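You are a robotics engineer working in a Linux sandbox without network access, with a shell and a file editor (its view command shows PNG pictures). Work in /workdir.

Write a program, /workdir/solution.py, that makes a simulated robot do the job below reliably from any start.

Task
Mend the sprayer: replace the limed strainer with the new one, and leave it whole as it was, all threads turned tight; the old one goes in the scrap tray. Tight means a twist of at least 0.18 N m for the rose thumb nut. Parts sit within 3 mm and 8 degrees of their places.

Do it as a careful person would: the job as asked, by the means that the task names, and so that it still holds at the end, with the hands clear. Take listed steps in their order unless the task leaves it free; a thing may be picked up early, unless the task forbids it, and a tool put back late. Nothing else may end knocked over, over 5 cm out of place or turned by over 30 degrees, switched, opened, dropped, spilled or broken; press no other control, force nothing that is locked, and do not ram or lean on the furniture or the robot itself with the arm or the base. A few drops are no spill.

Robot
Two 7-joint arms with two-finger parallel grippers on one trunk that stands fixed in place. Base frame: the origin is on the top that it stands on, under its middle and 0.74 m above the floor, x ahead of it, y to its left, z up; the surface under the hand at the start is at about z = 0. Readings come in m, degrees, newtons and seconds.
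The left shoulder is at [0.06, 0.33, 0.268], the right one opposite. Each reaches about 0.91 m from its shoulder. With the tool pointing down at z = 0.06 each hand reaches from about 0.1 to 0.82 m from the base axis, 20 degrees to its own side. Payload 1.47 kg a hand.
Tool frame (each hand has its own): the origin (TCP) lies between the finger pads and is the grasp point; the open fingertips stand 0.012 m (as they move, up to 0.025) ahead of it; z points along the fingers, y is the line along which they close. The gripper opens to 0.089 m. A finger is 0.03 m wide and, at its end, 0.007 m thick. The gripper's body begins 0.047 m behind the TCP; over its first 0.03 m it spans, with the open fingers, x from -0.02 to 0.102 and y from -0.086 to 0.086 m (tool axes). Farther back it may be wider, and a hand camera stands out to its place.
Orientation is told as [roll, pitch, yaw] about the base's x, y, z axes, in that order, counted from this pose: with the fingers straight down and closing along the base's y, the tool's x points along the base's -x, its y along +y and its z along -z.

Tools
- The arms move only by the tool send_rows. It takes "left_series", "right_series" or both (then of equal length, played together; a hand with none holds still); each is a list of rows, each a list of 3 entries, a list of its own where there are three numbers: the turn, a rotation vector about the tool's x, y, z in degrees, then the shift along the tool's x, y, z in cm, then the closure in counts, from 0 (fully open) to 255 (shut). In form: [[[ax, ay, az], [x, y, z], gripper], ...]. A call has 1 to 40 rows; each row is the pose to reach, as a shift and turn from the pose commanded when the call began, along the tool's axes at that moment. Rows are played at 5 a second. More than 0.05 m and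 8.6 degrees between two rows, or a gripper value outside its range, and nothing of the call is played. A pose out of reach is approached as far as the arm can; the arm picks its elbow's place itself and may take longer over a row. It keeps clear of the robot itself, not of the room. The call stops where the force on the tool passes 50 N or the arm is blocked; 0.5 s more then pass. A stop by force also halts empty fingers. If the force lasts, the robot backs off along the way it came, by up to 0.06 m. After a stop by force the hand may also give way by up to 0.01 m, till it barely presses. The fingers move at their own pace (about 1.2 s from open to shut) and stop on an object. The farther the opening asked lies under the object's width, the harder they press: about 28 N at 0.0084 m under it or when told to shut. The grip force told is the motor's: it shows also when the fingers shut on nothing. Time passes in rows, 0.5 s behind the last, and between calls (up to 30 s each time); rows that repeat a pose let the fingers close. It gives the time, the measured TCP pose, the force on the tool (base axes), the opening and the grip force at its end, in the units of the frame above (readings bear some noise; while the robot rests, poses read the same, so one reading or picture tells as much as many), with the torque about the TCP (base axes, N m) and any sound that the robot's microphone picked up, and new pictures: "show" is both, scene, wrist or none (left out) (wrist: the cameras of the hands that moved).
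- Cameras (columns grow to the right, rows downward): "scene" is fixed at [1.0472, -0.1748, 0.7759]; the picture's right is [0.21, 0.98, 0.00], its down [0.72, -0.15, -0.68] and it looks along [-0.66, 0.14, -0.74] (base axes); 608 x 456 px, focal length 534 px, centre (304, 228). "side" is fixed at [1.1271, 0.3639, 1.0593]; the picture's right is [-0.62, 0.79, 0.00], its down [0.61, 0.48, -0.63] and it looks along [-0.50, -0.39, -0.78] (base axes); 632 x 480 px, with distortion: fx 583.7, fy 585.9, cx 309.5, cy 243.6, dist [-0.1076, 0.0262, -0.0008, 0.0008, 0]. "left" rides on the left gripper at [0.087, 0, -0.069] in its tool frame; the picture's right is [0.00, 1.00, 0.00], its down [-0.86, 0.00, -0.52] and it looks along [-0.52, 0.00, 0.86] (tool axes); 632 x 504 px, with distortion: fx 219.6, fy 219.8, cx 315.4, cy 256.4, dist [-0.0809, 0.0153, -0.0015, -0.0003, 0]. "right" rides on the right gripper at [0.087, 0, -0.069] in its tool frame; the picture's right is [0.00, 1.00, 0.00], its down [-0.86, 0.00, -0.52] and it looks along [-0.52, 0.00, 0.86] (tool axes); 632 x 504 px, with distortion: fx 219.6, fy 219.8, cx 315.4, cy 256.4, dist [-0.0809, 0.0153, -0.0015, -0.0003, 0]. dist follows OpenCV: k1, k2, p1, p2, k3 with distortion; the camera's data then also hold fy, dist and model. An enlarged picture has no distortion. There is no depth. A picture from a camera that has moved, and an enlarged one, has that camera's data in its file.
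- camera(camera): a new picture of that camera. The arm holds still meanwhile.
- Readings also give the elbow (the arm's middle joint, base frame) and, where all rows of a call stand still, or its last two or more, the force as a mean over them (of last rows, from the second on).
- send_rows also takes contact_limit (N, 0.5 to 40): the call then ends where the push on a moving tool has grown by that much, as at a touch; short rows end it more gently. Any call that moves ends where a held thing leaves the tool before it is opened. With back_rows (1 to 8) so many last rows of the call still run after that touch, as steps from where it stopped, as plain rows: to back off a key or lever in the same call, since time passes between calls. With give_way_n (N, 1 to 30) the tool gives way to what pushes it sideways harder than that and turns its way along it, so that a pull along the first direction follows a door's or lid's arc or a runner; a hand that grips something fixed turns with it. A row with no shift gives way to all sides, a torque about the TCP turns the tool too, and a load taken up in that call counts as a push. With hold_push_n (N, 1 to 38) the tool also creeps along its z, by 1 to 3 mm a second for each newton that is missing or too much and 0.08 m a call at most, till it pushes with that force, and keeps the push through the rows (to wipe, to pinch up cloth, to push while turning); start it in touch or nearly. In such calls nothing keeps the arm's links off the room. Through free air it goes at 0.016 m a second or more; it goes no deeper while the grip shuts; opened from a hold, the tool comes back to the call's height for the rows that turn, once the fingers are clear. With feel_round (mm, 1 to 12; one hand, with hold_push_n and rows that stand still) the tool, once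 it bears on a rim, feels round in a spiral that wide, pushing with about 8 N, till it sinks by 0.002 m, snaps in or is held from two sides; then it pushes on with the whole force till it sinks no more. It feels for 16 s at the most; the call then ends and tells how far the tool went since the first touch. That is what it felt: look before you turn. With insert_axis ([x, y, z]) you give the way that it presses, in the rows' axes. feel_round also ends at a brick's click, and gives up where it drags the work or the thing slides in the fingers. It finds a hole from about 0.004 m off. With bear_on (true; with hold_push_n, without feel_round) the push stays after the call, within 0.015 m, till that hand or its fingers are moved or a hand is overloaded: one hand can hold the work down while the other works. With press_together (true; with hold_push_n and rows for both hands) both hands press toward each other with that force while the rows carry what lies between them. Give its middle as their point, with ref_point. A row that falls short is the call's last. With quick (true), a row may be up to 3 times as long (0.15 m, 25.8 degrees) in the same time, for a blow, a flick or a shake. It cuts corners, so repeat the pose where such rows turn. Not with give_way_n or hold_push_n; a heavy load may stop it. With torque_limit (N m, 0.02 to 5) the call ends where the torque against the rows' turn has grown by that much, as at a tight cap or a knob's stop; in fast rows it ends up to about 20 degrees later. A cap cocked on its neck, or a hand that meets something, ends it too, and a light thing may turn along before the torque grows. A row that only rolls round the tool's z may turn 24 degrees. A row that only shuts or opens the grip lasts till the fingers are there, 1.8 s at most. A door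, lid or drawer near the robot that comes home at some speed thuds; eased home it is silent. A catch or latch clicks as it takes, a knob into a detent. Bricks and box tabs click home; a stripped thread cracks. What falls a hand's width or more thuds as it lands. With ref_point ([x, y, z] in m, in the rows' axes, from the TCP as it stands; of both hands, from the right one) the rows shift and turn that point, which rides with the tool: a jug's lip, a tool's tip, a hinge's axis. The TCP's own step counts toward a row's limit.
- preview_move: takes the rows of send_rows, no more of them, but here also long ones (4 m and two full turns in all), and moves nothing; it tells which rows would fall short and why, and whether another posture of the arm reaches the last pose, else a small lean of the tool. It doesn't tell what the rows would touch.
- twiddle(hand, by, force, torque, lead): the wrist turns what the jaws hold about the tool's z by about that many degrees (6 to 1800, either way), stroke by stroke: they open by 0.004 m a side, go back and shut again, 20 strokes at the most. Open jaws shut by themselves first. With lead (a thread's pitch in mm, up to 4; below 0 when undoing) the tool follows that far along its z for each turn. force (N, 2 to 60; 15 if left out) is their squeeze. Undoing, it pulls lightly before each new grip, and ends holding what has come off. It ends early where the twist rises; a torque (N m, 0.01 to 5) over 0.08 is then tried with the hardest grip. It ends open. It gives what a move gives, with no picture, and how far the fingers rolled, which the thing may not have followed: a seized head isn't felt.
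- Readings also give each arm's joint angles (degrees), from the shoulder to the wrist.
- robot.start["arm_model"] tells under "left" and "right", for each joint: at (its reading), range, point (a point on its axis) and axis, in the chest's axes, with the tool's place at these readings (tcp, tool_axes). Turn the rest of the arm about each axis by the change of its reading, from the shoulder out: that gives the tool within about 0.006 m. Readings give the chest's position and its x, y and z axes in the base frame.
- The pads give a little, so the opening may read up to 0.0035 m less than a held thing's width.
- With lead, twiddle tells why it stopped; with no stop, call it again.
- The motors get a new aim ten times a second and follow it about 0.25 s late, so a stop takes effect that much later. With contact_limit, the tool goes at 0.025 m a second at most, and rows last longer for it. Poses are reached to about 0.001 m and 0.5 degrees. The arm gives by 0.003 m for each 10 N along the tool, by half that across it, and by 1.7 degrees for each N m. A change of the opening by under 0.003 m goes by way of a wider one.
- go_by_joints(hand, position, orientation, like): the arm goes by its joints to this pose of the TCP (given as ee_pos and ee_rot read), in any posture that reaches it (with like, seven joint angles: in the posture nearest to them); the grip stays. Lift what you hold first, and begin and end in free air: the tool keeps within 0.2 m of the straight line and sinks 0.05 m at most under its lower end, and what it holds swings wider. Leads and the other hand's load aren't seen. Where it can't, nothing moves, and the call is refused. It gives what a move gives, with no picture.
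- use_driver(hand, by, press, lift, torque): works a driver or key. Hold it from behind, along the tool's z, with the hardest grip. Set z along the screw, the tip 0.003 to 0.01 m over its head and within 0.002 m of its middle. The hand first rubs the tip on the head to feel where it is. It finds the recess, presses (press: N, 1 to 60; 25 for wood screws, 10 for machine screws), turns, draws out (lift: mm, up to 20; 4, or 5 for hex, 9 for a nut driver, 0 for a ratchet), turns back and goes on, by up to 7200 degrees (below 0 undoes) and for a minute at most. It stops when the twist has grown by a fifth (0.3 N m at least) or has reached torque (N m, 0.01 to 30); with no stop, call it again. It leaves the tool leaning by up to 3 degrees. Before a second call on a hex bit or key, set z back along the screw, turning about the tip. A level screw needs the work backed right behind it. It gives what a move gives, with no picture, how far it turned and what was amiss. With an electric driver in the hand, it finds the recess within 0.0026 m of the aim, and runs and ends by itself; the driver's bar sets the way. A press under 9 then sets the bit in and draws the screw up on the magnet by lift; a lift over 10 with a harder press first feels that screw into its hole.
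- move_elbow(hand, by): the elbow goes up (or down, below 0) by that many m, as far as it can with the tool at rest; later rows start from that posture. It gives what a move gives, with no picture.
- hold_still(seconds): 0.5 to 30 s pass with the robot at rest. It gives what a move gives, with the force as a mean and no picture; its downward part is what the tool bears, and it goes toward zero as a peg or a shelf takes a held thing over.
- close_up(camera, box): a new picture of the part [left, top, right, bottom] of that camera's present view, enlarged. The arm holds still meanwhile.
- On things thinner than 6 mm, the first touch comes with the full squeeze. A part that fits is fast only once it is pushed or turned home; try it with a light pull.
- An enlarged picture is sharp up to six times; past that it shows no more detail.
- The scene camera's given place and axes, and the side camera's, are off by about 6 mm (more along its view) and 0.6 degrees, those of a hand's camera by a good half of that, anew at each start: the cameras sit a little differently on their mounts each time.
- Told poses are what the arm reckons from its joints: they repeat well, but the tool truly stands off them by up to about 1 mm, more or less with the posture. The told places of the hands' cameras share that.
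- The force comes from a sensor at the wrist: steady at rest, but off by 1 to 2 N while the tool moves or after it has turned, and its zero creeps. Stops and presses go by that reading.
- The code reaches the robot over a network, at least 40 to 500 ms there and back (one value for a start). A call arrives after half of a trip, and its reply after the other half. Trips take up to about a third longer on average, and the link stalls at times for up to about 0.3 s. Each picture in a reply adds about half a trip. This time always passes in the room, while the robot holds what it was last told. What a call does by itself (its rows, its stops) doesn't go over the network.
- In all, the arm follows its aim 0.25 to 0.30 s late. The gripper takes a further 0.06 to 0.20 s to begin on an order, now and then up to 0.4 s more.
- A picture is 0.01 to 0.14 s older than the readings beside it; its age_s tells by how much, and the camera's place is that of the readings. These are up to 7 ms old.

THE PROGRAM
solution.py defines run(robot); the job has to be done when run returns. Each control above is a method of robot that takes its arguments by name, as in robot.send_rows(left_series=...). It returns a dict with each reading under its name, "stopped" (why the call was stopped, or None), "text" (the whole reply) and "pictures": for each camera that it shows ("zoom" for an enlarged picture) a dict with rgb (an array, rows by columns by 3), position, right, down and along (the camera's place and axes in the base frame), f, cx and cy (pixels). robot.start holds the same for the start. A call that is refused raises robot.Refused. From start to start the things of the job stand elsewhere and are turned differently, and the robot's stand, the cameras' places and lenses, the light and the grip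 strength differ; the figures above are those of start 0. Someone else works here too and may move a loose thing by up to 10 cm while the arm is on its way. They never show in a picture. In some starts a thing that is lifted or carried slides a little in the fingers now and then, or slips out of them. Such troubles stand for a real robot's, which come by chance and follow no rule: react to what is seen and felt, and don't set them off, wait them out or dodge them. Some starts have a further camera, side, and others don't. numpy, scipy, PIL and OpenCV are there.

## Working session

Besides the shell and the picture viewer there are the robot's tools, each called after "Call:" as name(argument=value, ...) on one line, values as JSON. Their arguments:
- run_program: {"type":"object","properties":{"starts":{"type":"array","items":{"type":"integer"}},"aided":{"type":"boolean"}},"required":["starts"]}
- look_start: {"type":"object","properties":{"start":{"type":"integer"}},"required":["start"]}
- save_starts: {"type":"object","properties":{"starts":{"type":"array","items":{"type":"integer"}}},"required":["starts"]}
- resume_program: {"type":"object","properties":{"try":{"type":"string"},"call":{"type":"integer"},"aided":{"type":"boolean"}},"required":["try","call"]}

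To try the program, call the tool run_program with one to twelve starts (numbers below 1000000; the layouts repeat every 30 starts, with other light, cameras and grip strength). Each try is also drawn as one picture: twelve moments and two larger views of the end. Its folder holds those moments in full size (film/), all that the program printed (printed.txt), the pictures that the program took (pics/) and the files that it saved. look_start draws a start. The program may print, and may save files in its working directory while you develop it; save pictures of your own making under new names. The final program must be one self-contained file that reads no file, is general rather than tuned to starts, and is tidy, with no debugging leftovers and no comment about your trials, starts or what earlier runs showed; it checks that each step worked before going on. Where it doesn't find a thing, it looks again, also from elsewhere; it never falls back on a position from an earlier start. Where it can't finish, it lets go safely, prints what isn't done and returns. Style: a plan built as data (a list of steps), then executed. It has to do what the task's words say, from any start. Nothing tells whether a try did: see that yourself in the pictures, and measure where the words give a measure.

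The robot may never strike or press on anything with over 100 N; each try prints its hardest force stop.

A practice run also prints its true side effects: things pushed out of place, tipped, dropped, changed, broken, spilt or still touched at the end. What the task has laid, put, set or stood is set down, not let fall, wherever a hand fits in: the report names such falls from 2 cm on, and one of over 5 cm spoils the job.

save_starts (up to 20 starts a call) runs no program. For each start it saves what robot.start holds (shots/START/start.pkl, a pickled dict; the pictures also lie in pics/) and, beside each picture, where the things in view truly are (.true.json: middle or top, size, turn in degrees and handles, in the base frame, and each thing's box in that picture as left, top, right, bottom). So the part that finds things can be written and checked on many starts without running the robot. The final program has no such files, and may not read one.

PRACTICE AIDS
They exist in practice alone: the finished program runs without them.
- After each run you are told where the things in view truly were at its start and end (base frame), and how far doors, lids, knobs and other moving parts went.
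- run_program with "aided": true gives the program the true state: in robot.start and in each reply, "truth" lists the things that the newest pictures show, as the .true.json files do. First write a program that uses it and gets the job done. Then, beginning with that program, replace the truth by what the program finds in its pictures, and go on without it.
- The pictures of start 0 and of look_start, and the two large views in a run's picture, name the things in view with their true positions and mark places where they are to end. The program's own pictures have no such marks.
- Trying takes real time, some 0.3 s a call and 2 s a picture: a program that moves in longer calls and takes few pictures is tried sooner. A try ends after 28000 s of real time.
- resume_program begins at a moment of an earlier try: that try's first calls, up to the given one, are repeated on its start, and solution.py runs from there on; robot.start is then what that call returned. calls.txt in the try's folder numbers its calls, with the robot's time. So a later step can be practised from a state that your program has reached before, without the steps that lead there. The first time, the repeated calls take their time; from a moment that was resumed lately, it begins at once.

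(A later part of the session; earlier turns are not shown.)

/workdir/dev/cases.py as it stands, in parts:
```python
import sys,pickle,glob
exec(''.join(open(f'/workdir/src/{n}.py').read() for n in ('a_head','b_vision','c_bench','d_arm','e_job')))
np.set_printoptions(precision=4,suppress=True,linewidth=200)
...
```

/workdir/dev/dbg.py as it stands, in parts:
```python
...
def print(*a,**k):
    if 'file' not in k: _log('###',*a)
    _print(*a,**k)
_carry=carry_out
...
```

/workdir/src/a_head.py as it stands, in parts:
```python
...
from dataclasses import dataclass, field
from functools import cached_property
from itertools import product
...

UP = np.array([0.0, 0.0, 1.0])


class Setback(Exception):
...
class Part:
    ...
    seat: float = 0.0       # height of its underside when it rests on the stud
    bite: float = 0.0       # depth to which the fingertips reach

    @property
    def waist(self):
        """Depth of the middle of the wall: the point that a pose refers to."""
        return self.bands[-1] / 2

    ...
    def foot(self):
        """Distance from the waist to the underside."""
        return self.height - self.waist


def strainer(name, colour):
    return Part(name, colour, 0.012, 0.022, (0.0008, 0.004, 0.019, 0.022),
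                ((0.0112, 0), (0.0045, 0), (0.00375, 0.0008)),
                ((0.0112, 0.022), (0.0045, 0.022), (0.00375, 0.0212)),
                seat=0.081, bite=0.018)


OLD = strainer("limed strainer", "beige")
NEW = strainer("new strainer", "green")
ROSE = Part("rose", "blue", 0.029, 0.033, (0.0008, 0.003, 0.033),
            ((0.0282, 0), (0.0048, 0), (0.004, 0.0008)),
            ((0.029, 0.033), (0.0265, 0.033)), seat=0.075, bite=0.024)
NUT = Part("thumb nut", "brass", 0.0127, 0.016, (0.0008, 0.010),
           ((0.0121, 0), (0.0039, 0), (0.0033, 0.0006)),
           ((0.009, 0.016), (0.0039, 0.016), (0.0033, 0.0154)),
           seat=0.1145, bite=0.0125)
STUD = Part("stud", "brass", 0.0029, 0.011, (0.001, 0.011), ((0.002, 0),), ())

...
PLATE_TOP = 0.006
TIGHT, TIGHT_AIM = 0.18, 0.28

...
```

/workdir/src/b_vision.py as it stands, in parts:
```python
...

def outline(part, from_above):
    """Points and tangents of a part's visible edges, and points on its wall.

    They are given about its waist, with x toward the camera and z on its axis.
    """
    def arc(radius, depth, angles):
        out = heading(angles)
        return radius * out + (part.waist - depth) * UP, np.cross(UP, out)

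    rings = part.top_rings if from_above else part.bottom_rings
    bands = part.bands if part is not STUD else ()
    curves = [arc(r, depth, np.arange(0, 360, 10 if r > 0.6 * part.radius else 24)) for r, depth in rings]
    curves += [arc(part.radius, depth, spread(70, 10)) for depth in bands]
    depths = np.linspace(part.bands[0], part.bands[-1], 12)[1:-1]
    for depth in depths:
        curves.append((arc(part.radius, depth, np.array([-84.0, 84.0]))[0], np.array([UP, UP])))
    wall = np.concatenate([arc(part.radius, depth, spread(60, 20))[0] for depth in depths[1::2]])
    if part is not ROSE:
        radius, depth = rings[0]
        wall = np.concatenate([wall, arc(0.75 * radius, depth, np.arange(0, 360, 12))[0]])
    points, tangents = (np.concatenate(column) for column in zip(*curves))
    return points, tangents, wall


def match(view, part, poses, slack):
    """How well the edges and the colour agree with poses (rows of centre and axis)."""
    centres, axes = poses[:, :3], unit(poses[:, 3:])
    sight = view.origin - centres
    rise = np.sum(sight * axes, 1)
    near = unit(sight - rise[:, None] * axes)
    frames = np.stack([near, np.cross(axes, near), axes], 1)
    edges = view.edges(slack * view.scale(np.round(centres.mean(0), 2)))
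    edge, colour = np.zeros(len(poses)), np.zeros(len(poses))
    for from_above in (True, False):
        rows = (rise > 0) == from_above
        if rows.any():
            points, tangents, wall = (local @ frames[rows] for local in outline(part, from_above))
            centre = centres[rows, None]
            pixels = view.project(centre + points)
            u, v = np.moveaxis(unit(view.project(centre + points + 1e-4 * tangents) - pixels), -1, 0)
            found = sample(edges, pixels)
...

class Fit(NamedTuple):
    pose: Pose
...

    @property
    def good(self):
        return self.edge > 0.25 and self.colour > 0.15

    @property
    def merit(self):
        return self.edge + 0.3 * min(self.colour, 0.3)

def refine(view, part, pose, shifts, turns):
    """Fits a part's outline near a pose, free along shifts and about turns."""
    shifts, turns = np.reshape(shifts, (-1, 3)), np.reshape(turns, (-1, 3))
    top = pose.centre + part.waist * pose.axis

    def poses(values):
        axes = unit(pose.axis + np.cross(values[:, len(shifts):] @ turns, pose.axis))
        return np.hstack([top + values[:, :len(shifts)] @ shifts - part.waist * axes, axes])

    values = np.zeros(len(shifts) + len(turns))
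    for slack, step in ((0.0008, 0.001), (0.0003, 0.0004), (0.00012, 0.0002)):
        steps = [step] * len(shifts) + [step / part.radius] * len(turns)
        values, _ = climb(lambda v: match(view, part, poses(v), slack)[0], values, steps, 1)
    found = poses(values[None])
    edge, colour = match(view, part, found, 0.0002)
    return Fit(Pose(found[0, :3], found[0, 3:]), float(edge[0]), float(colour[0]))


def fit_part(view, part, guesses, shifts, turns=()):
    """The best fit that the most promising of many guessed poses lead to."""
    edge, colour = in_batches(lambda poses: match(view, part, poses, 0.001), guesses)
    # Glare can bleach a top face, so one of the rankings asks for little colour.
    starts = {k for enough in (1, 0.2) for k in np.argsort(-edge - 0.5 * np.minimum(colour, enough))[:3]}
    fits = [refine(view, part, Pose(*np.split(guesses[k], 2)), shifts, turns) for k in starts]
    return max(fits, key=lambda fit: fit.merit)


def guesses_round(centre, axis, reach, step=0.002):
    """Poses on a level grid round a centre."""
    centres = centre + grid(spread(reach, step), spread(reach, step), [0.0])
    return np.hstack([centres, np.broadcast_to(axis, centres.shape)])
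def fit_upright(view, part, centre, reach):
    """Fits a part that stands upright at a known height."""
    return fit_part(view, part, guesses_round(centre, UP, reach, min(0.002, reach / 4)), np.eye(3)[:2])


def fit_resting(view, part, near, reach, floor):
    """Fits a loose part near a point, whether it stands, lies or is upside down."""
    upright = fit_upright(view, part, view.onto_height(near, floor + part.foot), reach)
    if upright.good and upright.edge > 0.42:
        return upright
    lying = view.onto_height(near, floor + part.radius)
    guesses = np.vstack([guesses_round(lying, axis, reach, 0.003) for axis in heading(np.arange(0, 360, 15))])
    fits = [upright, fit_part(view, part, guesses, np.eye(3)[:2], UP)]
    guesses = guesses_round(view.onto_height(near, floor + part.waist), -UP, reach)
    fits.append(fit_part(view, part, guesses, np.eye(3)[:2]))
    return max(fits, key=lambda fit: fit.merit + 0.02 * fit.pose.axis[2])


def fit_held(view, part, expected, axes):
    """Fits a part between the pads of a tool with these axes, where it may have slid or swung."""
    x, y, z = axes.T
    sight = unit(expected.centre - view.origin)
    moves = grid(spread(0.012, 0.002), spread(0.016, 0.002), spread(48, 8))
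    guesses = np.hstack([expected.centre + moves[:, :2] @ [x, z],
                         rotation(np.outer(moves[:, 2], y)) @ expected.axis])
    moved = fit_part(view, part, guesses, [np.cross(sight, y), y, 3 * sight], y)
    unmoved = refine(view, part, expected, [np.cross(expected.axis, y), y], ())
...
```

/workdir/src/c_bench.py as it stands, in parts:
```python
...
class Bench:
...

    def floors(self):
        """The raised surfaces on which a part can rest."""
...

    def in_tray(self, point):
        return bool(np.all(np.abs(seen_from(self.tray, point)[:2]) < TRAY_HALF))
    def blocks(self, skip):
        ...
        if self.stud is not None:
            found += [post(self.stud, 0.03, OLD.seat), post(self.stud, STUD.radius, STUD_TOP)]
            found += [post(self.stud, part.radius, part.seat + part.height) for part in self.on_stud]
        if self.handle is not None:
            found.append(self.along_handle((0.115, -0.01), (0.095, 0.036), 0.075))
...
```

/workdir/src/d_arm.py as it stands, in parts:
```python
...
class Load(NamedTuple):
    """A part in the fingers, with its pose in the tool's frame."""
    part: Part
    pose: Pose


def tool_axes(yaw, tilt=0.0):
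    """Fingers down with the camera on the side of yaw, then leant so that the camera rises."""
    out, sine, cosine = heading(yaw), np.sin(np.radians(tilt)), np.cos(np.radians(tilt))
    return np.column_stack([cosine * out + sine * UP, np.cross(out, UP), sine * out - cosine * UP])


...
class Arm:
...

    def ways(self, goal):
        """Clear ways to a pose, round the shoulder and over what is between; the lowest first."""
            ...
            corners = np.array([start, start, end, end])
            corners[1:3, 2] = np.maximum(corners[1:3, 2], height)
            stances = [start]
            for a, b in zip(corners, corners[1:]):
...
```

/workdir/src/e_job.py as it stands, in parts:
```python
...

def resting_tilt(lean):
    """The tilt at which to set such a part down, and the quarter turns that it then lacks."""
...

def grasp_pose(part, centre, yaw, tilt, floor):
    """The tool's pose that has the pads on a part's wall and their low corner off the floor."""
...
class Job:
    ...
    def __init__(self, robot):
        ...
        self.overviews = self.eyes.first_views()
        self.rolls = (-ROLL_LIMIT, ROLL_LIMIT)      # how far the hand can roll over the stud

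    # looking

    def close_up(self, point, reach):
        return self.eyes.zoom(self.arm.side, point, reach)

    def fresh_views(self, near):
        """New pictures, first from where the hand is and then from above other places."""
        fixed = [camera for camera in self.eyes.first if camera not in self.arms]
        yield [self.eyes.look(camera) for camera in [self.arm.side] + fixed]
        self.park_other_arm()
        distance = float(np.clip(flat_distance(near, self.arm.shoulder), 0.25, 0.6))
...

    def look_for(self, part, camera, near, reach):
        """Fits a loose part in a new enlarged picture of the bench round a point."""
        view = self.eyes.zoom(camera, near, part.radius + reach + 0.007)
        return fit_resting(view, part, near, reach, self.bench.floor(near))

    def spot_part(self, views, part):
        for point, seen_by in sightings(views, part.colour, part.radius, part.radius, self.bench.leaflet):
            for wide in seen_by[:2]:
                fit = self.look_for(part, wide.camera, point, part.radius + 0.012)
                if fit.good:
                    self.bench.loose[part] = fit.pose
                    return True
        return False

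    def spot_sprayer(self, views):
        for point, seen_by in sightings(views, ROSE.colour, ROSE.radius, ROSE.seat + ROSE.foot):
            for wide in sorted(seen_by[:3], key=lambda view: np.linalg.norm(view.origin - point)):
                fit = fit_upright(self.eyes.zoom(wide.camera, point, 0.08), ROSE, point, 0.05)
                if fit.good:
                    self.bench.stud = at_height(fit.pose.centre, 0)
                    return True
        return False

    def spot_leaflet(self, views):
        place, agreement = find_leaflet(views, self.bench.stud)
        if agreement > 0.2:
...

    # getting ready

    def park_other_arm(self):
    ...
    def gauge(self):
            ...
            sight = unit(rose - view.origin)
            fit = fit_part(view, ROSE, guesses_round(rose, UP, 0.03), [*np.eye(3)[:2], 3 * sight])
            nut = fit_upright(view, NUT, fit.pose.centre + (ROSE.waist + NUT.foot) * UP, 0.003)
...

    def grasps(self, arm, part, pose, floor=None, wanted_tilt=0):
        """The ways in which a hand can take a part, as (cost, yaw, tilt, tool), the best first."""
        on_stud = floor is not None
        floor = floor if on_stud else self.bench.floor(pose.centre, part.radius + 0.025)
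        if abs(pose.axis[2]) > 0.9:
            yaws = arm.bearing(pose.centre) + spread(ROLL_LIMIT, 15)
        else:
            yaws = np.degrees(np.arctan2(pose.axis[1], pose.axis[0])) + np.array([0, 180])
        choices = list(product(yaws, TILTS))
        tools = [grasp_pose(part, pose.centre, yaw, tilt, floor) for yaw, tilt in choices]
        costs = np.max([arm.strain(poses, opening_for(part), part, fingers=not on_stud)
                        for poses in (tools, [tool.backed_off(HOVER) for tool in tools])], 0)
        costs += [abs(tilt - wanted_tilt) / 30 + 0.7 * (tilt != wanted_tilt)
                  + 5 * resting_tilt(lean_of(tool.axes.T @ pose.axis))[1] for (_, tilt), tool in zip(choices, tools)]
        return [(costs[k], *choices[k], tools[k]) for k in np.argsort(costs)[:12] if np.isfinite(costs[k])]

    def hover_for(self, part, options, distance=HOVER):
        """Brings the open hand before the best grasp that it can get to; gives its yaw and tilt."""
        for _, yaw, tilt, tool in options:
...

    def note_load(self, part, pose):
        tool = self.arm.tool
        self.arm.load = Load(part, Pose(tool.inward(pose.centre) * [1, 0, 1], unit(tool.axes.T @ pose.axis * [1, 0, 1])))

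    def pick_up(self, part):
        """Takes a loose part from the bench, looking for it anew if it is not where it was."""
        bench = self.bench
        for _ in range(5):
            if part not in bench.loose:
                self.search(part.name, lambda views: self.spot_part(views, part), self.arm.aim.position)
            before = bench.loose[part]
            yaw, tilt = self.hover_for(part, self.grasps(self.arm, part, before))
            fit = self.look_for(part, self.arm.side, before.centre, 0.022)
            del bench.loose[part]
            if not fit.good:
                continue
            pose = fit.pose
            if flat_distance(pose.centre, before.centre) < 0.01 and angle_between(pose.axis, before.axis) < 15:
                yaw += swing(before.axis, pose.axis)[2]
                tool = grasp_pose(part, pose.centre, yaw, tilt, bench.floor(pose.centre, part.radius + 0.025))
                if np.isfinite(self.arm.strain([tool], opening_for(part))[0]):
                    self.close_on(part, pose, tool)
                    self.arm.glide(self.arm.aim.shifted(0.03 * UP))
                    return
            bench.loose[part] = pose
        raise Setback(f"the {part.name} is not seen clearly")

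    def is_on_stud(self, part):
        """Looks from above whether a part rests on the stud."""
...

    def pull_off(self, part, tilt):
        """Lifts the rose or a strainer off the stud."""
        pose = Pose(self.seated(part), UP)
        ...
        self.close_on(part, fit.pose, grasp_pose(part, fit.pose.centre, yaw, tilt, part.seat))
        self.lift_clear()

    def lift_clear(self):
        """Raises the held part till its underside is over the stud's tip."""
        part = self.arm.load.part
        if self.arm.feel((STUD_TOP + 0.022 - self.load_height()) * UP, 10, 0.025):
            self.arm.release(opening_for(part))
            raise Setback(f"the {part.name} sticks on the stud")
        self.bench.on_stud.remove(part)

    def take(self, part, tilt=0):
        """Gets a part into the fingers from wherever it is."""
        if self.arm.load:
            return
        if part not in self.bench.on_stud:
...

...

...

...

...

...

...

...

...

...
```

View /workdir/pics/m.png

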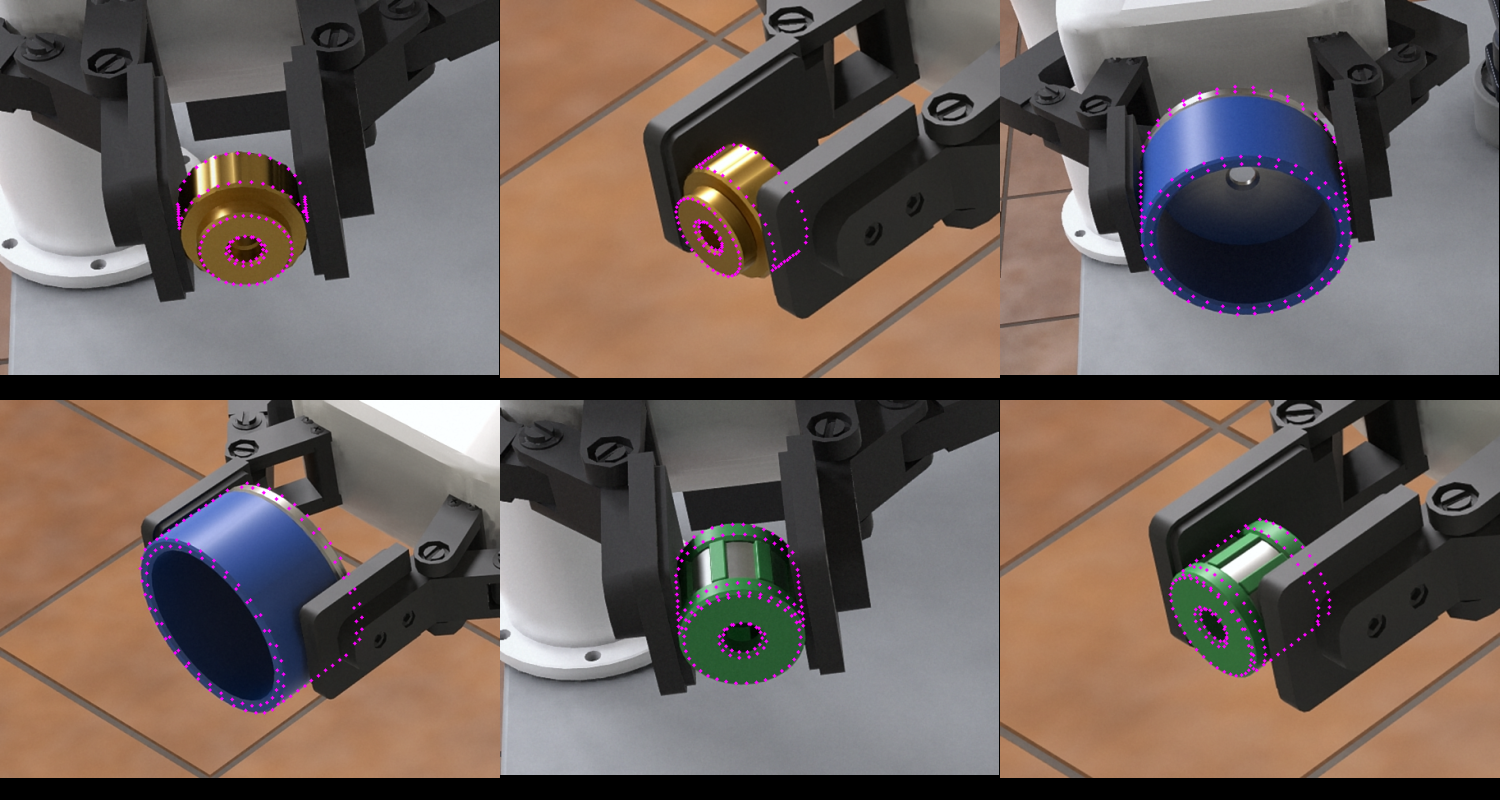

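```bash
cd /workdir; cat > dev/ed.py <<'E'
H,V,B,A,J=[f'/workdir/src/{n}.py' for n in ('a_head','b_vision','c_bench','d_arm','e_job')]
def sub(f,a,b,n=1):
    s=open(f).read(); assert s.count(a)>=1,(f,a); assert n==0 or s.count(a)==n,(s.count(a),a); open(f,'w').write(s.replace(a,b))
def cut(f,a,z,b):
    """replace from a up to (not including) z"""
    s=open(f).read(); i=s.index(a); j=s.index(z,i+1) if z else len(s); open(f,'w').write(s[:i]+b+s[j:])
E
python3 - <<'E'
exec(open('/workdir/dev/ed.py').read())
# ---- parts
sub(H,'return self.bands[-1] / 2','return (self.bands[0] + self.bands[-1]) / 2')
sub(H,'''    bite: float = 0.0       # depth to which the fingertips reach
''','''    bite: float = 0.0       # depth to which the fingertips reach
    two_way: bool = False   # whether both of its ends are alike
''')
sub(H,'''        return self.height - self.waist
''','''        return self.height - self.waist

    def below(self, upright):
        """How far it reaches under its waist when its axis has this upward component."""
        return max(self.foot * upright, -self.waist * upright) + self.radius * np.sqrt(max(1 - upright ** 2, 0))
''')
cut(H,'def strainer(','STUD = ','''def strainer(name, colour):
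    return Part(name, colour, 0.012, 0.022, (0.0006, 0.004, 0.018, 0.0214),
                ((0.0113, 0), (0.0045, 0), (0.00375, 0.0008)),
                ((0.0113, 0.022), (0.0045, 0.022), (0.00375, 0.0212)),
                seat=0.081, bite=0.018, two_way=True)


OLD = strainer("limed strainer", "beige")
NEW = strainer("new strainer", "green")
ROSE = Part("rose", "blue", 0.029, 0.033, (0.0007, 0.0033, 0.0326),
            ((0.0282, 0), (0.0048, 0), (0.004, 0.0008)),
            ((0.029, 0.033), (0.025, 0.033)), seat=0.075, bite=0.024)
NUT = Part("thumb nut", "brass", 0.0127, 0.016, (0.0008, 0.0102),
           ((0.0121, 0), (0.0039, 0), (0.0033, 0.0006)),
           ((0.0088, 0.016), (0.0039, 0.016), (0.0033, 0.0154), (0.0124, 0.0106)),
           seat=0.1145, bite=0.0125)
''')
# ---- vision
cut(V,'def outline(','class Fit(','''@cache
def outline(part, from_above):
    """A part's edges as (points, tangents, fronts) and its coloured skin as (points, fronts).

    They are given about its waist, with x toward the camera and z on its axis.
    A front tells how squarely a point of the wall faces the camera.
    """
    def arc(radius, depth, angles, front=None):
        out = heading(np.asarray(angles, float))
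        fronts = out[:, 0] if front is None else np.full(len(out), front)
        return radius * out + (part.waist - depth) * UP, np.cross(UP, out), fronts

    def joined(arcs):
        return [np.concatenate(column) for column in zip(*arcs)]

    rings = part.top_rings if from_above else part.bottom_rings
    depths = np.linspace(part.bands[0], part.bands[-1], 12)[1:-1]
    edges = [arc(r, depth, np.arange(0, 360, 10 if r > 0.6 * part.radius else 24), np.inf) for r, depth in rings]
    edges += [arc(part.radius, depth, spread(70, 10)) for depth in part.bands if part is not STUD]
    edges += [arc(part.radius, depth, (-84, 84), 1.0) for depth in depths]
    skin = [arc(part.radius, depth, spread(60, 20)) for depth in depths[::3]]
    if part is not ROSE or not from_above:
        radius, depth = rings[0]
        skin.append(arc(radius - 0.0025, depth, np.arange(0, 360, 15), np.inf))
    return joined(edges), joined(skin)[::2]


def match(view, part, poses, slack):
    """How well the edges and the colour agree with poses (rows of centre and axis)."""
    centres, axes = poses[:, :3], unit(poses[:, 3:])
    sight = view.origin - centres
    rise = np.sum(sight * axes, 1)
    aside = sight - rise[:, None] * axes
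    frames = np.stack([unit(aside), np.cross(axes, unit(aside)), axes], 1)
    aside, distance = (np.linalg.norm(vectors, axis=1, keepdims=True) + 1e-9 for vectors in (aside, sight))
    edges = view.edges(slack * view.scale(np.round(centres.mean(0), 2)))
    edge, colour = np.zeros(len(poses)), np.zeros(len(poses))

    def visible_mean(values, rows, fronts, if_hidden):
        weights = ramp((aside[rows] * fronts - part.radius) / distance[rows], 0.12, 0.12)
        return ((weights * values).sum(1) + 2 * if_hidden) / (weights.sum(1) + 2)

    for from_above in (True, False):
        rows = (rise > 0) == from_above
        if rows.any():
            (points, tangents, fronts), (skin, skin_fronts) = outline(part, from_above)
            points, skin = (centres[rows, None] + local @ frames[rows] for local in (points, skin))
            pixels = view.project(points)
            u, v = np.moveaxis(unit(view.project(points + 1e-4 * tangents @ frames[rows]) - pixels), -1, 0)
            found = sample(edges, pixels)
            along = np.tanh(found[..., 0] * (v * v - u * u) - found[..., 1] * 2 * u * v)
            edge[rows] = visible_mean(along, rows, fronts, 0.0)
            colour[rows] = visible_mean(sample(view.tint(part.colour), view.project(skin)), rows, skin_fronts, 0.5)
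    return edge, colour


''')
sub(H,'from functools import cached_property','from functools import cache, cached_property')
cut(V,'def refine(','def guesses_round','''def refine(view, part, pose, shifts, turns):
    """Fits a part's outline near a pose, free along shifts and about turns (None: any lean)."""
    if turns is None:
        turns = np.linalg.svd(pose.axis[None])[2][1:]
    shifts, turns = np.reshape(shifts, (-1, 3)), np.reshape(turns, (-1, 3))
    top = pose.centre + part.waist * pose.axis

    def poses(values):
        axes = unit(pose.axis + np.cross(values[:, len(shifts):] @ turns, pose.axis))
        return np.hstack([top + values[:, :len(shifts)] @ shifts - part.waist * axes, axes])

    values = np.zeros(len(shifts) + len(turns))
    for slack, step in ((0.0008, 0.001), (0.0003, 0.0004), (0.00012, 0.0002)):
        steps = [step] * len(shifts) + [step / part.radius] * len(turns)
        values, _ = climb(lambda v: match(view, part, poses(v), slack)[0], values, steps, 1)
    found = poses(values[None])
    edge, colour = match(view, part, found, 0.0002)
    return Fit(Pose(found[0, :3], found[0, 3:]), float(edge[0]), float(colour[0]))


def fit_part(view, part, guesses, shifts=LEVEL, turns=()):
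    """The best fit that the most promising of many guessed poses lead to."""
    edge, colour = in_batches(lambda poses: match(view, part, poses, 0.001), guesses)
    # Glare can bleach a top face, so one of the rankings asks for little colour.
    starts = {k for enough in (1, 0.2) for k in np.argsort(-edge - 0.5 * np.minimum(colour, enough))[:3]}
    fits = [refine(view, part, Pose(*np.split(guesses[k], 2)), shifts, turns) for k in starts]
    return max(fits, key=lambda fit: fit.merit)


''')
sub(H,'UP = np.array([0.0, 0.0, 1.0])\n','UP = np.array([0.0, 0.0, 1.0])\nLEVEL = np.eye(3)[:2]\n')
sub(V,'min(0.002, reach / 4)), np.eye(3)[:2])','min(0.002, reach / 4)))')
cut(V,'def fit_resting(','def fit_held','''def fit_resting(view, part, near, reach, floor):
    """Fits a loose part near a point, whether it stands, lies, leans or is upside down."""
    def guesses(leans, yaw_step):
        axes = [tool_axes(yaw, 180 - lean)[:, 2] for lean in leans for yaw in np.arange(0.0, 360, yaw_step)]
        return np.vstack([guesses_round(view.onto_height(near, floor + part.below(axis[2])), axis, reach, reach / 8)
                          for axis in axes])

    fits = [fit_upright(view, part, view.onto_height(near, floor + part.foot), reach)]
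    if not fits[0].sure:
        fits.append(fit_part(view, part, guesses([90], 15), turns=UP))
        if not part.two_way:
            fits.append(fit_part(view, part, guesses([180], 360)))
    best = max(fits, key=lambda fit: fit.merit)
    if best.sure:
        return best
    leans = (20, 45, 70) if part.two_way else (20, 45, 70, 115, 155)
    leaning = fit_part(view, part, guesses(leans, 30), [*LEVEL, 3 * unit(near - view.origin)], None)
    return leaning if leaning.merit > best.merit + 0.05 else best


''')
sub(V,'''    @property
    def merit(self):''','''    @property
    def sure(self):
        return self.good and self.edge > 0.42

    @property
    def merit(self):''')
# ---- bench
cut(B,'    def floors(','    def in_tray','''    def stack(self):
        """The sprayer's head and what is on its stud."""
        tops = [(0.03, OLD.seat)] + [(part.radius, part.seat + part.height) for part in self.on_stud]
        return [post(self.stud, *top) for top in tops]

    def floors(self):
        """The raised surfaces on which a part can rest."""
        found = self.stack()
        if self.handle is not None:
            found.append(self.along_handle((0.075, 0), (0.125, 0.06), PLATE_TOP))
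        if self.tray is not None:
            found.append(Block(self.tray, (0, 0), TRAY_HALF, 0, TRAY_FLOOR))
        return found

    def floor(self, point, reach=0.0):
        """Height of the highest surface under a point, or within reach of it."""
        return max([block.top for block in self.floors() if block.beside(point) < reach and block.top < point[2]],
                   default=0.0)

''')
sub(B,'''            found += [post(self.stud, 0.03, OLD.seat), post(self.stud, STUD.radius, STUD_TOP)]
            found += [post(self.stud, part.radius, part.seat + part.height) for part in self.on_stud]
''','''            found.append(post(self.stud, STUD.radius, STUD_TOP))
            found += [block._replace(top=block.top - 0.003) for block in self.stack()]
''')
# ---- arm
sub(A,'''            corners[1:3, 2] = np.maximum(corners[1:3, 2], height)
''','''            corners[1:3] = [self.raised(stance, height) for stance in (start, end)]
''')
sub(A,'''    def ways(self, goal):''','''    def raised(self, stance, height):
        """A stance lifted to a height, and drawn in as far as the arm's length then asks."""
        if stance[2] >= height:
            return stance
        lifted = np.tile(stance, (25, 1))
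        lifted[:, 0], lifted[:, 2] = stance[0] - 0.01 * np.arange(25), height
        _, spans = self.assess([self.tool_at(row) for row in lifted], self.width)
        return lifted[np.argmax(spans < 0.638)]

    def ways(self, goal):''')
# ---- job
cut(J,'    def look_for(','    def spot_sprayer','''    def look_for(self, part, camera, near, reach):
        """Fits a loose part in a new enlarged picture, on each surface that the line of sight meets."""
        view = self.eyes.zoom(camera, near, part.radius + reach + 0.007)
        heights = [0.0] + [block.top for block in self.bench.stack()]
        floors = {self.bench.floor(view.onto_height(near, z + part.radius), 0.015 * (z > 0)) for z in heights}
        if max(floors) < OLD.seat:
            floors = {self.bench.floor(view.onto_height(near, part.radius))}
        return max((fit_resting(view, part, near, reach, floor) for floor in floors), key=lambda fit: fit.merit)

    def spot_part(self, views, part):
        bench, fits = self.bench, []
        others = [pose.centre for other, pose in bench.loose.items() if other is not part]
        others += [self.seated(other) for other in bench.on_stud]
        candidates = sightings(views, part.colour, part.radius, part.radius, bench.leaflet)
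        for point, wide in ((point, wide) for point, seen_by in candidates for wide in seen_by[:2]):
            fit = self.look_for(part, wide.camera, point, part.radius + 0.012)
            if fit.good and all(np.linalg.norm(fit.pose.centre - other) > 0.02 for other in others):
                fits.append(fit)
                if fit.edge > 0.36:
                    break
        if fits:
            bench.loose[part] = max(fits, key=lambda fit: fit.merit).pose
        return bool(fits)

''')
sub(J,'''        fixed = [camera for camera in self.eyes.first if camera not in self.arms]
        yield [self.eyes.look(camera) for camera in [self.arm.side] + fixed]
''','''        yield self.look_round()
''')
sub(J,'''                yield [self.eyes.look(camera) for camera in [self.arm.side] + fixed]
''','''                yield self.look_round()
''')
sub(J,'''    def fresh_views(''','''    def look_round(self):
        """New pictures from the working hand and from the fixed cameras."""
        fixed = [camera for camera in self.eyes.first if camera not in self.arms]
        return [self.eyes.look(camera) for camera in [self.arm.side] + fixed]

    def fresh_views(''')
sub(J,'''    # getting ready
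''','''    def note_moves(self):
        """Looks whether the loose things still are where they were last seen."""
        views = self.look_round()
        self.spot_tray(views)
        for part, pose in list(self.bench.loose.items()):
            blobs = sightings(views, part.colour, part.radius, pose.centre[2], self.bench.leaflet)
            if part is not OLD and all(flat_distance(point, pose.centre) > 0.03 for point, _ in blobs):
                self.spot_part(views, part)

    # getting ready
''')
sub(J,'[*np.eye(3)[:2], 3 * sight]','[*LEVEL, 3 * sight]')
sub(J,'''        self.rolls = (-ROLL_LIMIT, ROLL_LIMIT)      # how far the hand can roll over the stud
''','''        self.rolls = (-ROLL_LIMIT, ROLL_LIMIT)      # how far the hand can roll over the stud
        self.setbacks = 0                           # in the present step

    def ranking(self, costs):
        """The possible choices, the cheapest first. Setbacks shuffle them, so that others get a try."""
        order = np.argsort(costs + np.random.default_rng(self.setbacks).uniform(0, 0.3 * self.setbacks, len(costs)))
        return order[np.isfinite(costs[order])]
''')
cut(J,'    def grasps(','    def hover_for','''    def grasps(self, arm, part, pose, floor=None, wanted_tilt=0):
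        """The ways in which a hand can take a part, as (cost, yaw, tilt, tool), the best first."""
        on_stud = floor is not None
        floor = floor if on_stud else self.bench.floor(pose.centre, part.radius + 0.025)
        if abs(pose.axis[2]) > 0.98:
            yaws = arm.bearing(pose.centre) + spread(ROLL_LIMIT, 15)
        else:
            yaws = np.degrees(np.arctan2(pose.axis[1], pose.axis[0])) + np.array([0, 180])
        choices = list(product(yaws, TILTS))
        tools = [grasp_pose(part, pose.centre, yaw, tilt, floor) for yaw, tilt in choices]
        stages = ((0, 2 * part.radius), (0, opening_for(part)), (HOVER, opening_for(part)))
        costs = np.max([arm.strain([tool.backed_off(back) for tool in tools], opening, part, fingers=not on_stud)
                        for back, opening in stages], 0)
        costs += [abs(tilt - wanted_tilt) / 30 + 0.7 * (tilt != wanted_tilt)
                  + 5 * resting_tilts(part, tool.axes.T @ pose.axis)[0][1] for (_, tilt), tool in zip(choices, tools)]
        return [(costs[k], *choices[k], tools[k]) for k in self.ranking(costs)[:16]]

''')
cut(J,'def resting_tilt(','def grasp_pose','''def resting_tilts(part, axis):
    """The tilts at which such a part can be set down, each with the quarter turns that it then lacks."""
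    found = []
    for quarters in (0, 2, 1, -1) if part.two_way else (0, 1, -1, 2):
        tilt = wrap(lean_of(axis) + 90 * quarters)
        if min(TILTS) - 12 <= tilt <= max(TILTS) + 12:
            found.append((float(np.clip(tilt, min(TILTS), max(TILTS))), abs(quarters) % (2 if part.two_way else 4)))
    return found


''')
cut(J,'    def note_load(','    def is_on_stud','''    def note_load(self, part, pose):
        tool = self.arm.tool
        self.arm.load = Load(part, Pose(tool.inward(pose.centre) * [1, 0, 1], unit(tool.axes.T @ pose.axis * [1, 0, 1])))

    def pick_up(self, part):
        """Takes a loose part from the bench, looking for it anew if it is not where it was."""
        bench = self.bench
        for _ in range(5):
            if part not in bench.loose:
                self.search(part.name, lambda views: self.spot_part(views, part), self.arm.aim.position)
            before = bench.loose[part]
            yaw, tilt = self.hover_for(part, self.grasps(self.arm, part, before))
            fit = self.look_for(part, self.arm.side, before.centre, 0.022)
            del bench.loose[part]
            if not fit.good:
                continue
            pose = fit.pose
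            if np.linalg.norm(pose.centre - before.centre) < 0.01 and angle_between(pose.axis, before.axis) < 15:
                yaw += swing(before.axis, pose.axis)[2]
                tool = grasp_pose(part, pose.centre, yaw, tilt, bench.floor(pose.centre, part.radius + 0.025))
                if np.isfinite(self.arm.strain([tool], opening_for(part))[0]):
                    self.close_on(part, pose, tool)
                    return
            bench.loose[part] = pose
        raise Setback(f"the {part.name} is not seen clearly")

''')
sub(J,'''            pose = fit.pose
            if np.linalg.norm(pose''','''            pose = fit.pose
            if part.two_way and np.dot(pose.axis, before.axis) < -0.5:
                pose = Pose(pose.centre, -pose.axis)
            if np.linalg.norm(pose''')
cut(J,'''        self.lift_clear()

    def lift_clear''','    # holding','''
    def lift_clear(self):
        """Raises the held part off its place, and over the stud's tip if it is near that."""
        arm, part = self.arm, self.arm.load.part
        near_stud = flat_distance(self.load_pose().centre, self.bench.stud) < 0.035
        clear = STUD_TOP + 0.022 if near_stud else 0.03
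        for _ in range(3):
            if self.load_height() > clear - 0.006:
                break
            if arm.feel((clear - self.load_height()) * UP, 10, 0.025):
                arm.release(opening_for(part))
                raise Setback(f"the {part.name} does not lift freely")
            self.inspect_load()
        if part in self.bench.on_stud:
            self.bench.on_stud.remove(part)

    def take(self, part, tilt=0):
        """Gets a part into the fingers from wherever it is."""
        if not self.arm.load:
            if part not in self.bench.on_stud:
                self.pick_up(part)
            elif part is NUT:
                self.undo_nut()
            else:
                self.grip_on_stud(part, tilt)
        self.lift_clear()

''')
sub(J,'''    def pull_off(self, part, tilt):
        """Lifts the rose or a strainer off the stud."""''','''    def grip_on_stud(self, part, tilt):
        """Grips the rose or a strainer where it rests on the stud."""''')
sub(J,'''                self.lift_clear()
                return
''','''                return
''')
sub(J,'''        upright = np.dot(up, pose.axis)
        below = max(part.foot * upright, -part.waist * upright) + part.radius * np.sqrt(max(1 - upright ** 2, 0))
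        corners = grid([-PAD_WIDTH / 2, PAD_WIDTH / 2], [0.0], [fingertip(2 * part.radius)])
        below = max(below, ((pose.centre - corners) @ up).max())
''','')
sub(J,'''        up = tool_axes(0.0, tilt)[2]
''','''        below = load.lowest(tool_axes(0.0, tilt))
''')
sub(A,'''    part: Part
    pose: Pose

''','''    part: Part
    pose: Pose

    def lowest(self, axes):
        """How far under the part's centre it, or else a fingertip, would touch a floor."""
        corners = grid([-PAD_WIDTH / 2, PAD_WIDTH / 2], [0.0], [fingertip(2 * self.part.radius)])
        return max(self.part.below(axes[2] @ self.pose.axis), *(self.pose.centre - corners) @ axes[2])

''')
sub(J,"for k in np.argsort(costs)[:36:3] if np.isfinite(costs[k])]","for k in self.ranking(costs)[:60:3]]")
cut(J,'    def carry_over(','    def confirm_resting','''    def carry_over(self, spots):
        """Carries the held part to just over one of these spots, as near to upright as can be."""
        arm = self.arm
        for tilt in [tilt for tilt, _ in resting_tilts(arm.load.part, arm.load.pose.axis)] + list(TILTS):
            for _, tool in self.placings(arm, arm.load, spots, tilt):
                if arm.travel(tool.shifted(0.045 * UP), then=tool.shifted(-0.004 * UP)):
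                    return
        raise Setback(f"there is no place within reach for the {arm.load.part.name}")

    def set_down(self):
        """Lowers the held part till it stands, lets go and draws back."""
        arm, part = self.arm, self.arm.load.part
        self.inspect_load()
        hover, centre = arm.aim, self.load_pose().centre
        gap = centre[2] - arm.load.lowest(hover.axes) - self.bench.floor(centre)
        touched = arm.feel((0.012 - gap) * UP, 3, 0.025) or arm.feel(-0.02 * UP, 3, 0.01)
        self.inspect_load()
        pose = self.load_pose()
        if not touched or pose.centre[2] - arm.load.lowest(hover.axes) > self.bench.floor(centre) + 0.008:
            arm.glide(hover)
            raise Setback(f"the {part.name} did not come down on its place")
        arm.release(opening_for(part))
        self.bench.loose[part] = pose
        arm.glide(arm.aim.shifted(HOVER * unit(UP - arm.aim.axes[:, 2])))

    def put_on_bench(self):
        """Sets the held part on a bare place."""
        self.note_moves()
        self.carry_over(self.free_spots(self.arm.load.part))
        self.set_down()

''')
cut(J,'    def scrap(','    # putting together','''    def scrap(self, part):
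        bench = self.bench
        if self.setbacks > 1 and part in bench.loose and bench.in_tray(bench.loose[part].centre):
            return
        self.take(part, self.tray_tilt(self.arm)[0])
        for _ in range(4):
            self.carry_over(self.tray_spots())
            if not self.tray_has_moved():
                break
        self.set_down()
        self.confirm_resting(part)
        self.tray_has_moved()
        if not bench.in_tray(bench.loose[part].centre):
            raise Setback(f"the {part.name} lies outside the tray")

''')
sub(J,"for k in np.argsort(costs)[:8] if np.isfinite(costs[k])):","for k in self.ranking(costs)[:10]):")
cut(J,'        for _ in range(3):\n            arm.feel((part.seat','    def mount','''        for attempt in range(3):
            if attempt:
                arm.play([arm.aim] * 2, hold_push_n=8, feel_round=3, insert_axis=(arm.aim.axes.T @ -UP).tolist())
            arm.feel((part.seat - 0.004 - self.load_height()) * UP, 4, 0.012)
            fit = fit_upright(self.close_up(self.seated(part), part.radius + 0.018), part, self.seated(part), 0.004)
            if fit.good and flat_distance(fit.pose.centre, self.bench.stud) < 0.0028:
                return True
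        return False

''')
sub(J,'''        if part in self.bench.on_stud:
            return
        self.take_upright(part)''','''        self.take_upright(part)''')
sub(J,'''            arm.feel((STUD_TOP + 0.025 - self.load_height()) * UP, 12, 0.025)
''','''            self.lift_clear()
''')
cut(J,'    def tighten_nut(','    # ending','''    def run_nut_down(self):
        """Turns the nut on with a light grip till it meets the rose."""
        low, high = self.rolls
        for _ in range(3):
            before = self.straddle_nut()
            for count in range(int((before - ROSE_TOP) / PITCH * 360 / (high - low)) + 3):
                self.swing_back(high)
                resisted = self.stroke(low - high, LIGHT, -0.0008 * (count == 0), torque_limit=0.1)
                if resisted:
                    break
            height = self.leave_nut()
            if resisted and height < ROSE_TOP + 0.0012:
                return
            if height > before - 0.0005:
                break
        self.straddle_nut()
        self.swing_back(low)
        self.stroke(high - low, FIRM)
        self.leave_nut()
        raise Setback("the thumb nut does not run down its thread")

    def tighten_nut(self):
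        """Turns the nut tight with a hard grip, in small measured steps."""
        arm, (low, high) = self.arm, self.rolls
        self.straddle_nut()
        self.swing_back(high)
        arm.settle()
        rest, twists = arm.twist, [0.0, 0.0]
        while np.mean(twists[-2:]) < TIGHT_AIM and arm.present_stance[5] > low and len(twists) < 30:
            self.stroke(-3 if twists[-1] > 0.05 else -6, 2 * NUT.radius)
            twists.append(arm.twist - rest)
        reached = np.convolve(twists, [0.5, 0.5]).max()
        if self.leave_nut() > ROSE_TOP + 0.0012:
            raise Setback("the thumb nut is not down on the rose")
        if reached < TIGHT + 0.03:
            raise Setback(f"the twist reached only {reached:.2f} N m")
        print(f"The thumb nut is down on the rose, turned to {reached:.2f} N m.")

''')
sub(J,'''    def swing_back(''','''    def leave_nut(self):
        """Lets go of the nut and rises over it; gives its height."""
        self.arm.release(opening_for(NUT))
        self.arm.glide(Tool(self.bench.stud + 0.165 * UP, self.arm.aim.axes))
        return self.nut_height()

    def swing_back(''')
sub(J,'''    Step("turn the thumb nut tight"''','''    Step("run the thumb nut down its thread", Job.run_nut_down),
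    Step("turn the thumb nut tight"''')
sub(H,"TIGHT, TIGHT_AIM = 0.18, 0.28","TIGHT, TIGHT_AIM = 0.18, 0.26")
sub(J,'''    for _ in range(ATTEMPTS):
        try:''','''    for job.setbacks in range(ATTEMPTS):
        try:''')
E
sed -i "s/^    _print(\*a,\*\*k)/    if 'file' in k or not str(a[0]).startswith('Done'): _print(*a,**k)/" dev/dbg.py
./build.sh dev/dbg.py
cat > dev/t_cases.py <<'E'
import sys,time; runs=sys.argv[1:]; sys.argv=['x']
__name__='m'
exec(open('dev/cases.py').read())
import collections
st=collections.defaultdict(list)
for run in runs:
  for c in cases(run):
    a=[thaw(v) for v in c['args']]; part=a[1]
    if part is STUD or not np.any(c['args'][0][4]): continue
    t=time.time(); fit=globals()[c['f']](*a); t=time.time()-t
    tr=c['truth'].get(TN[part.name])
    mid=fit.pose.centre-(part.height/2-part.waist)*fit.pose.axis
    err=np.linalg.norm(mid-tr[0])*1000; terr=abs(angle_between(fit.pose.axis,UP)-tr[1])
    st[c['f'],part.name].append((fit.edge,fit.colour,err,t))
    if err>1.8 or terr>4 or not fit.good: print(run,c['n'],c['f'],part.name,'e%.2f c%.2f err %.1f tilt %.0f'%(fit.edge,fit.colour,err,terr),mid,tr)
for k,v in st.items():
    v=np.array(v); print(k,len(v),'edge',v[:,0].min().round(2),v[:,0].mean().round(2),'col',v[:,1].min().round(2),'err',v[:,2].mean().round(1),v[:,2].max().round(1),'t',v[:,3].max().round(1))
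E
python3 dev/t_cases.py 008_start1 008_start2 008_start3 008_start4 008_start6 008_start16 009_start0
```

```text
1833 solution.py
008_start1 116 fit_resting new strainer e0.48 c0.96 err 5.9 tilt 3 [ 0.8422 -0.0009  0.0168] ([0.843, -0.002, 0.011], 0, -98.0)
008_start1 122 fit_held new strainer e0.48 c0.96 err 3.3 tilt 2 [ 0.8422 -0.002   0.0452] ([0.843, -0.002, 0.042], 0, -98.0)
008_start1 152 fit_resting rose e0.05 c0.50 err 65.4 tilt 47 [0.4972 0.1928 0.039 ] ([0.545, 0.154, 0.017], 0, 103.0)
008_start3 66 fit_held thumb nut e0.43 c0.82 err 1.9 tilt 0 [0.599  0.0509 0.1514] ([0.6, 0.05, 0.15], 0, 1.0)
008_start4 174 refine thumb nut e0.44 c0.66 err 2.0 tilt 0 [0.2017 0.0501 0.123 ] ([0.2, 0.05, 0.122], 0, 87.0)
008_start16 116 fit_resting limed strainer e0.42 c0.96 err 9.5 tilt 13 [ 0.8484 -0.1245  0.0243] ([0.849, -0.123, 0.015], 0, 119.0)
008_start16 209 fit_held thumb nut e0.50 c0.66 err 1.9 tilt 1 [ 0.3803 -0.0697  0.0432] ([0.38, -0.069, 0.045], 1, -80.0)
('fit_part', 'thumb nut') 14 edge 0.46 0.49 col 0.7 err 0.5 0.7 t 0.1
('fit_held', 'thumb nut') 15 edge 0.38 0.45 col 0.48 err 1.2 1.9 t 0.2
('fit_resting', 'thumb nut') 15 edge 0.4 0.49 col 0.43 err 0.6 1.5 t 1.1
('fit_upright', 'rose') 16 edge 0.32 0.38 col 0.27 err 0.5 0.9 t 0.1
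('fit_held', 'rose') 11 edge 0.38 0.42 col 0.56 err 1.0 1.6 t 0.2
('fit_resting', 'rose') 11 edge 0.05 0.4 col 0.48 err 6.7 65.4 t 1.1
('fit_upright', 'limed strainer') 5 edge 0.37 0.4 col 0.92 err 0.4 0.7 t 0.1
('fit_held', 'limed strainer') 5 edge 0.3 0.34 col 0.91 err 0.6 1.5 t 0.3
('fit_resting', 'limed strainer') 5 edge 0.41 0.44 col 0.46 err 2.2 9.5 t 1.2
('fit_resting', 'new strainer') 7 edge 0.45 0.49 col 0.34 err 1.5 5.9 t 0.8
('fit_held', 'new strainer') 7 edge 0.36 0.43 col 0.3 err 1.3 3.3 t 0.2
('refine', 'new strainer') 4 edge 0.35 0.39 col 0.29 err 0.5 0.9 t 0.1
('fit_upright', 'new strainer') 4 edge 0.39 0.43 col 0.4 err 0.6 1.0 t 0.1
('refine', 'rose') 4 edge 0.36 0.41 col 0.57 err 0.7 1.0 t 0.1
('refine', 'thumb nut') 4 edge 0.43 0.46 col 0.47 err 1.5 2.0 t 0.1
('fit_upright', 'thumb nut') 4 edge 0.48 0.52 col 0.6 err 1.3 1.6 t 0.1
```

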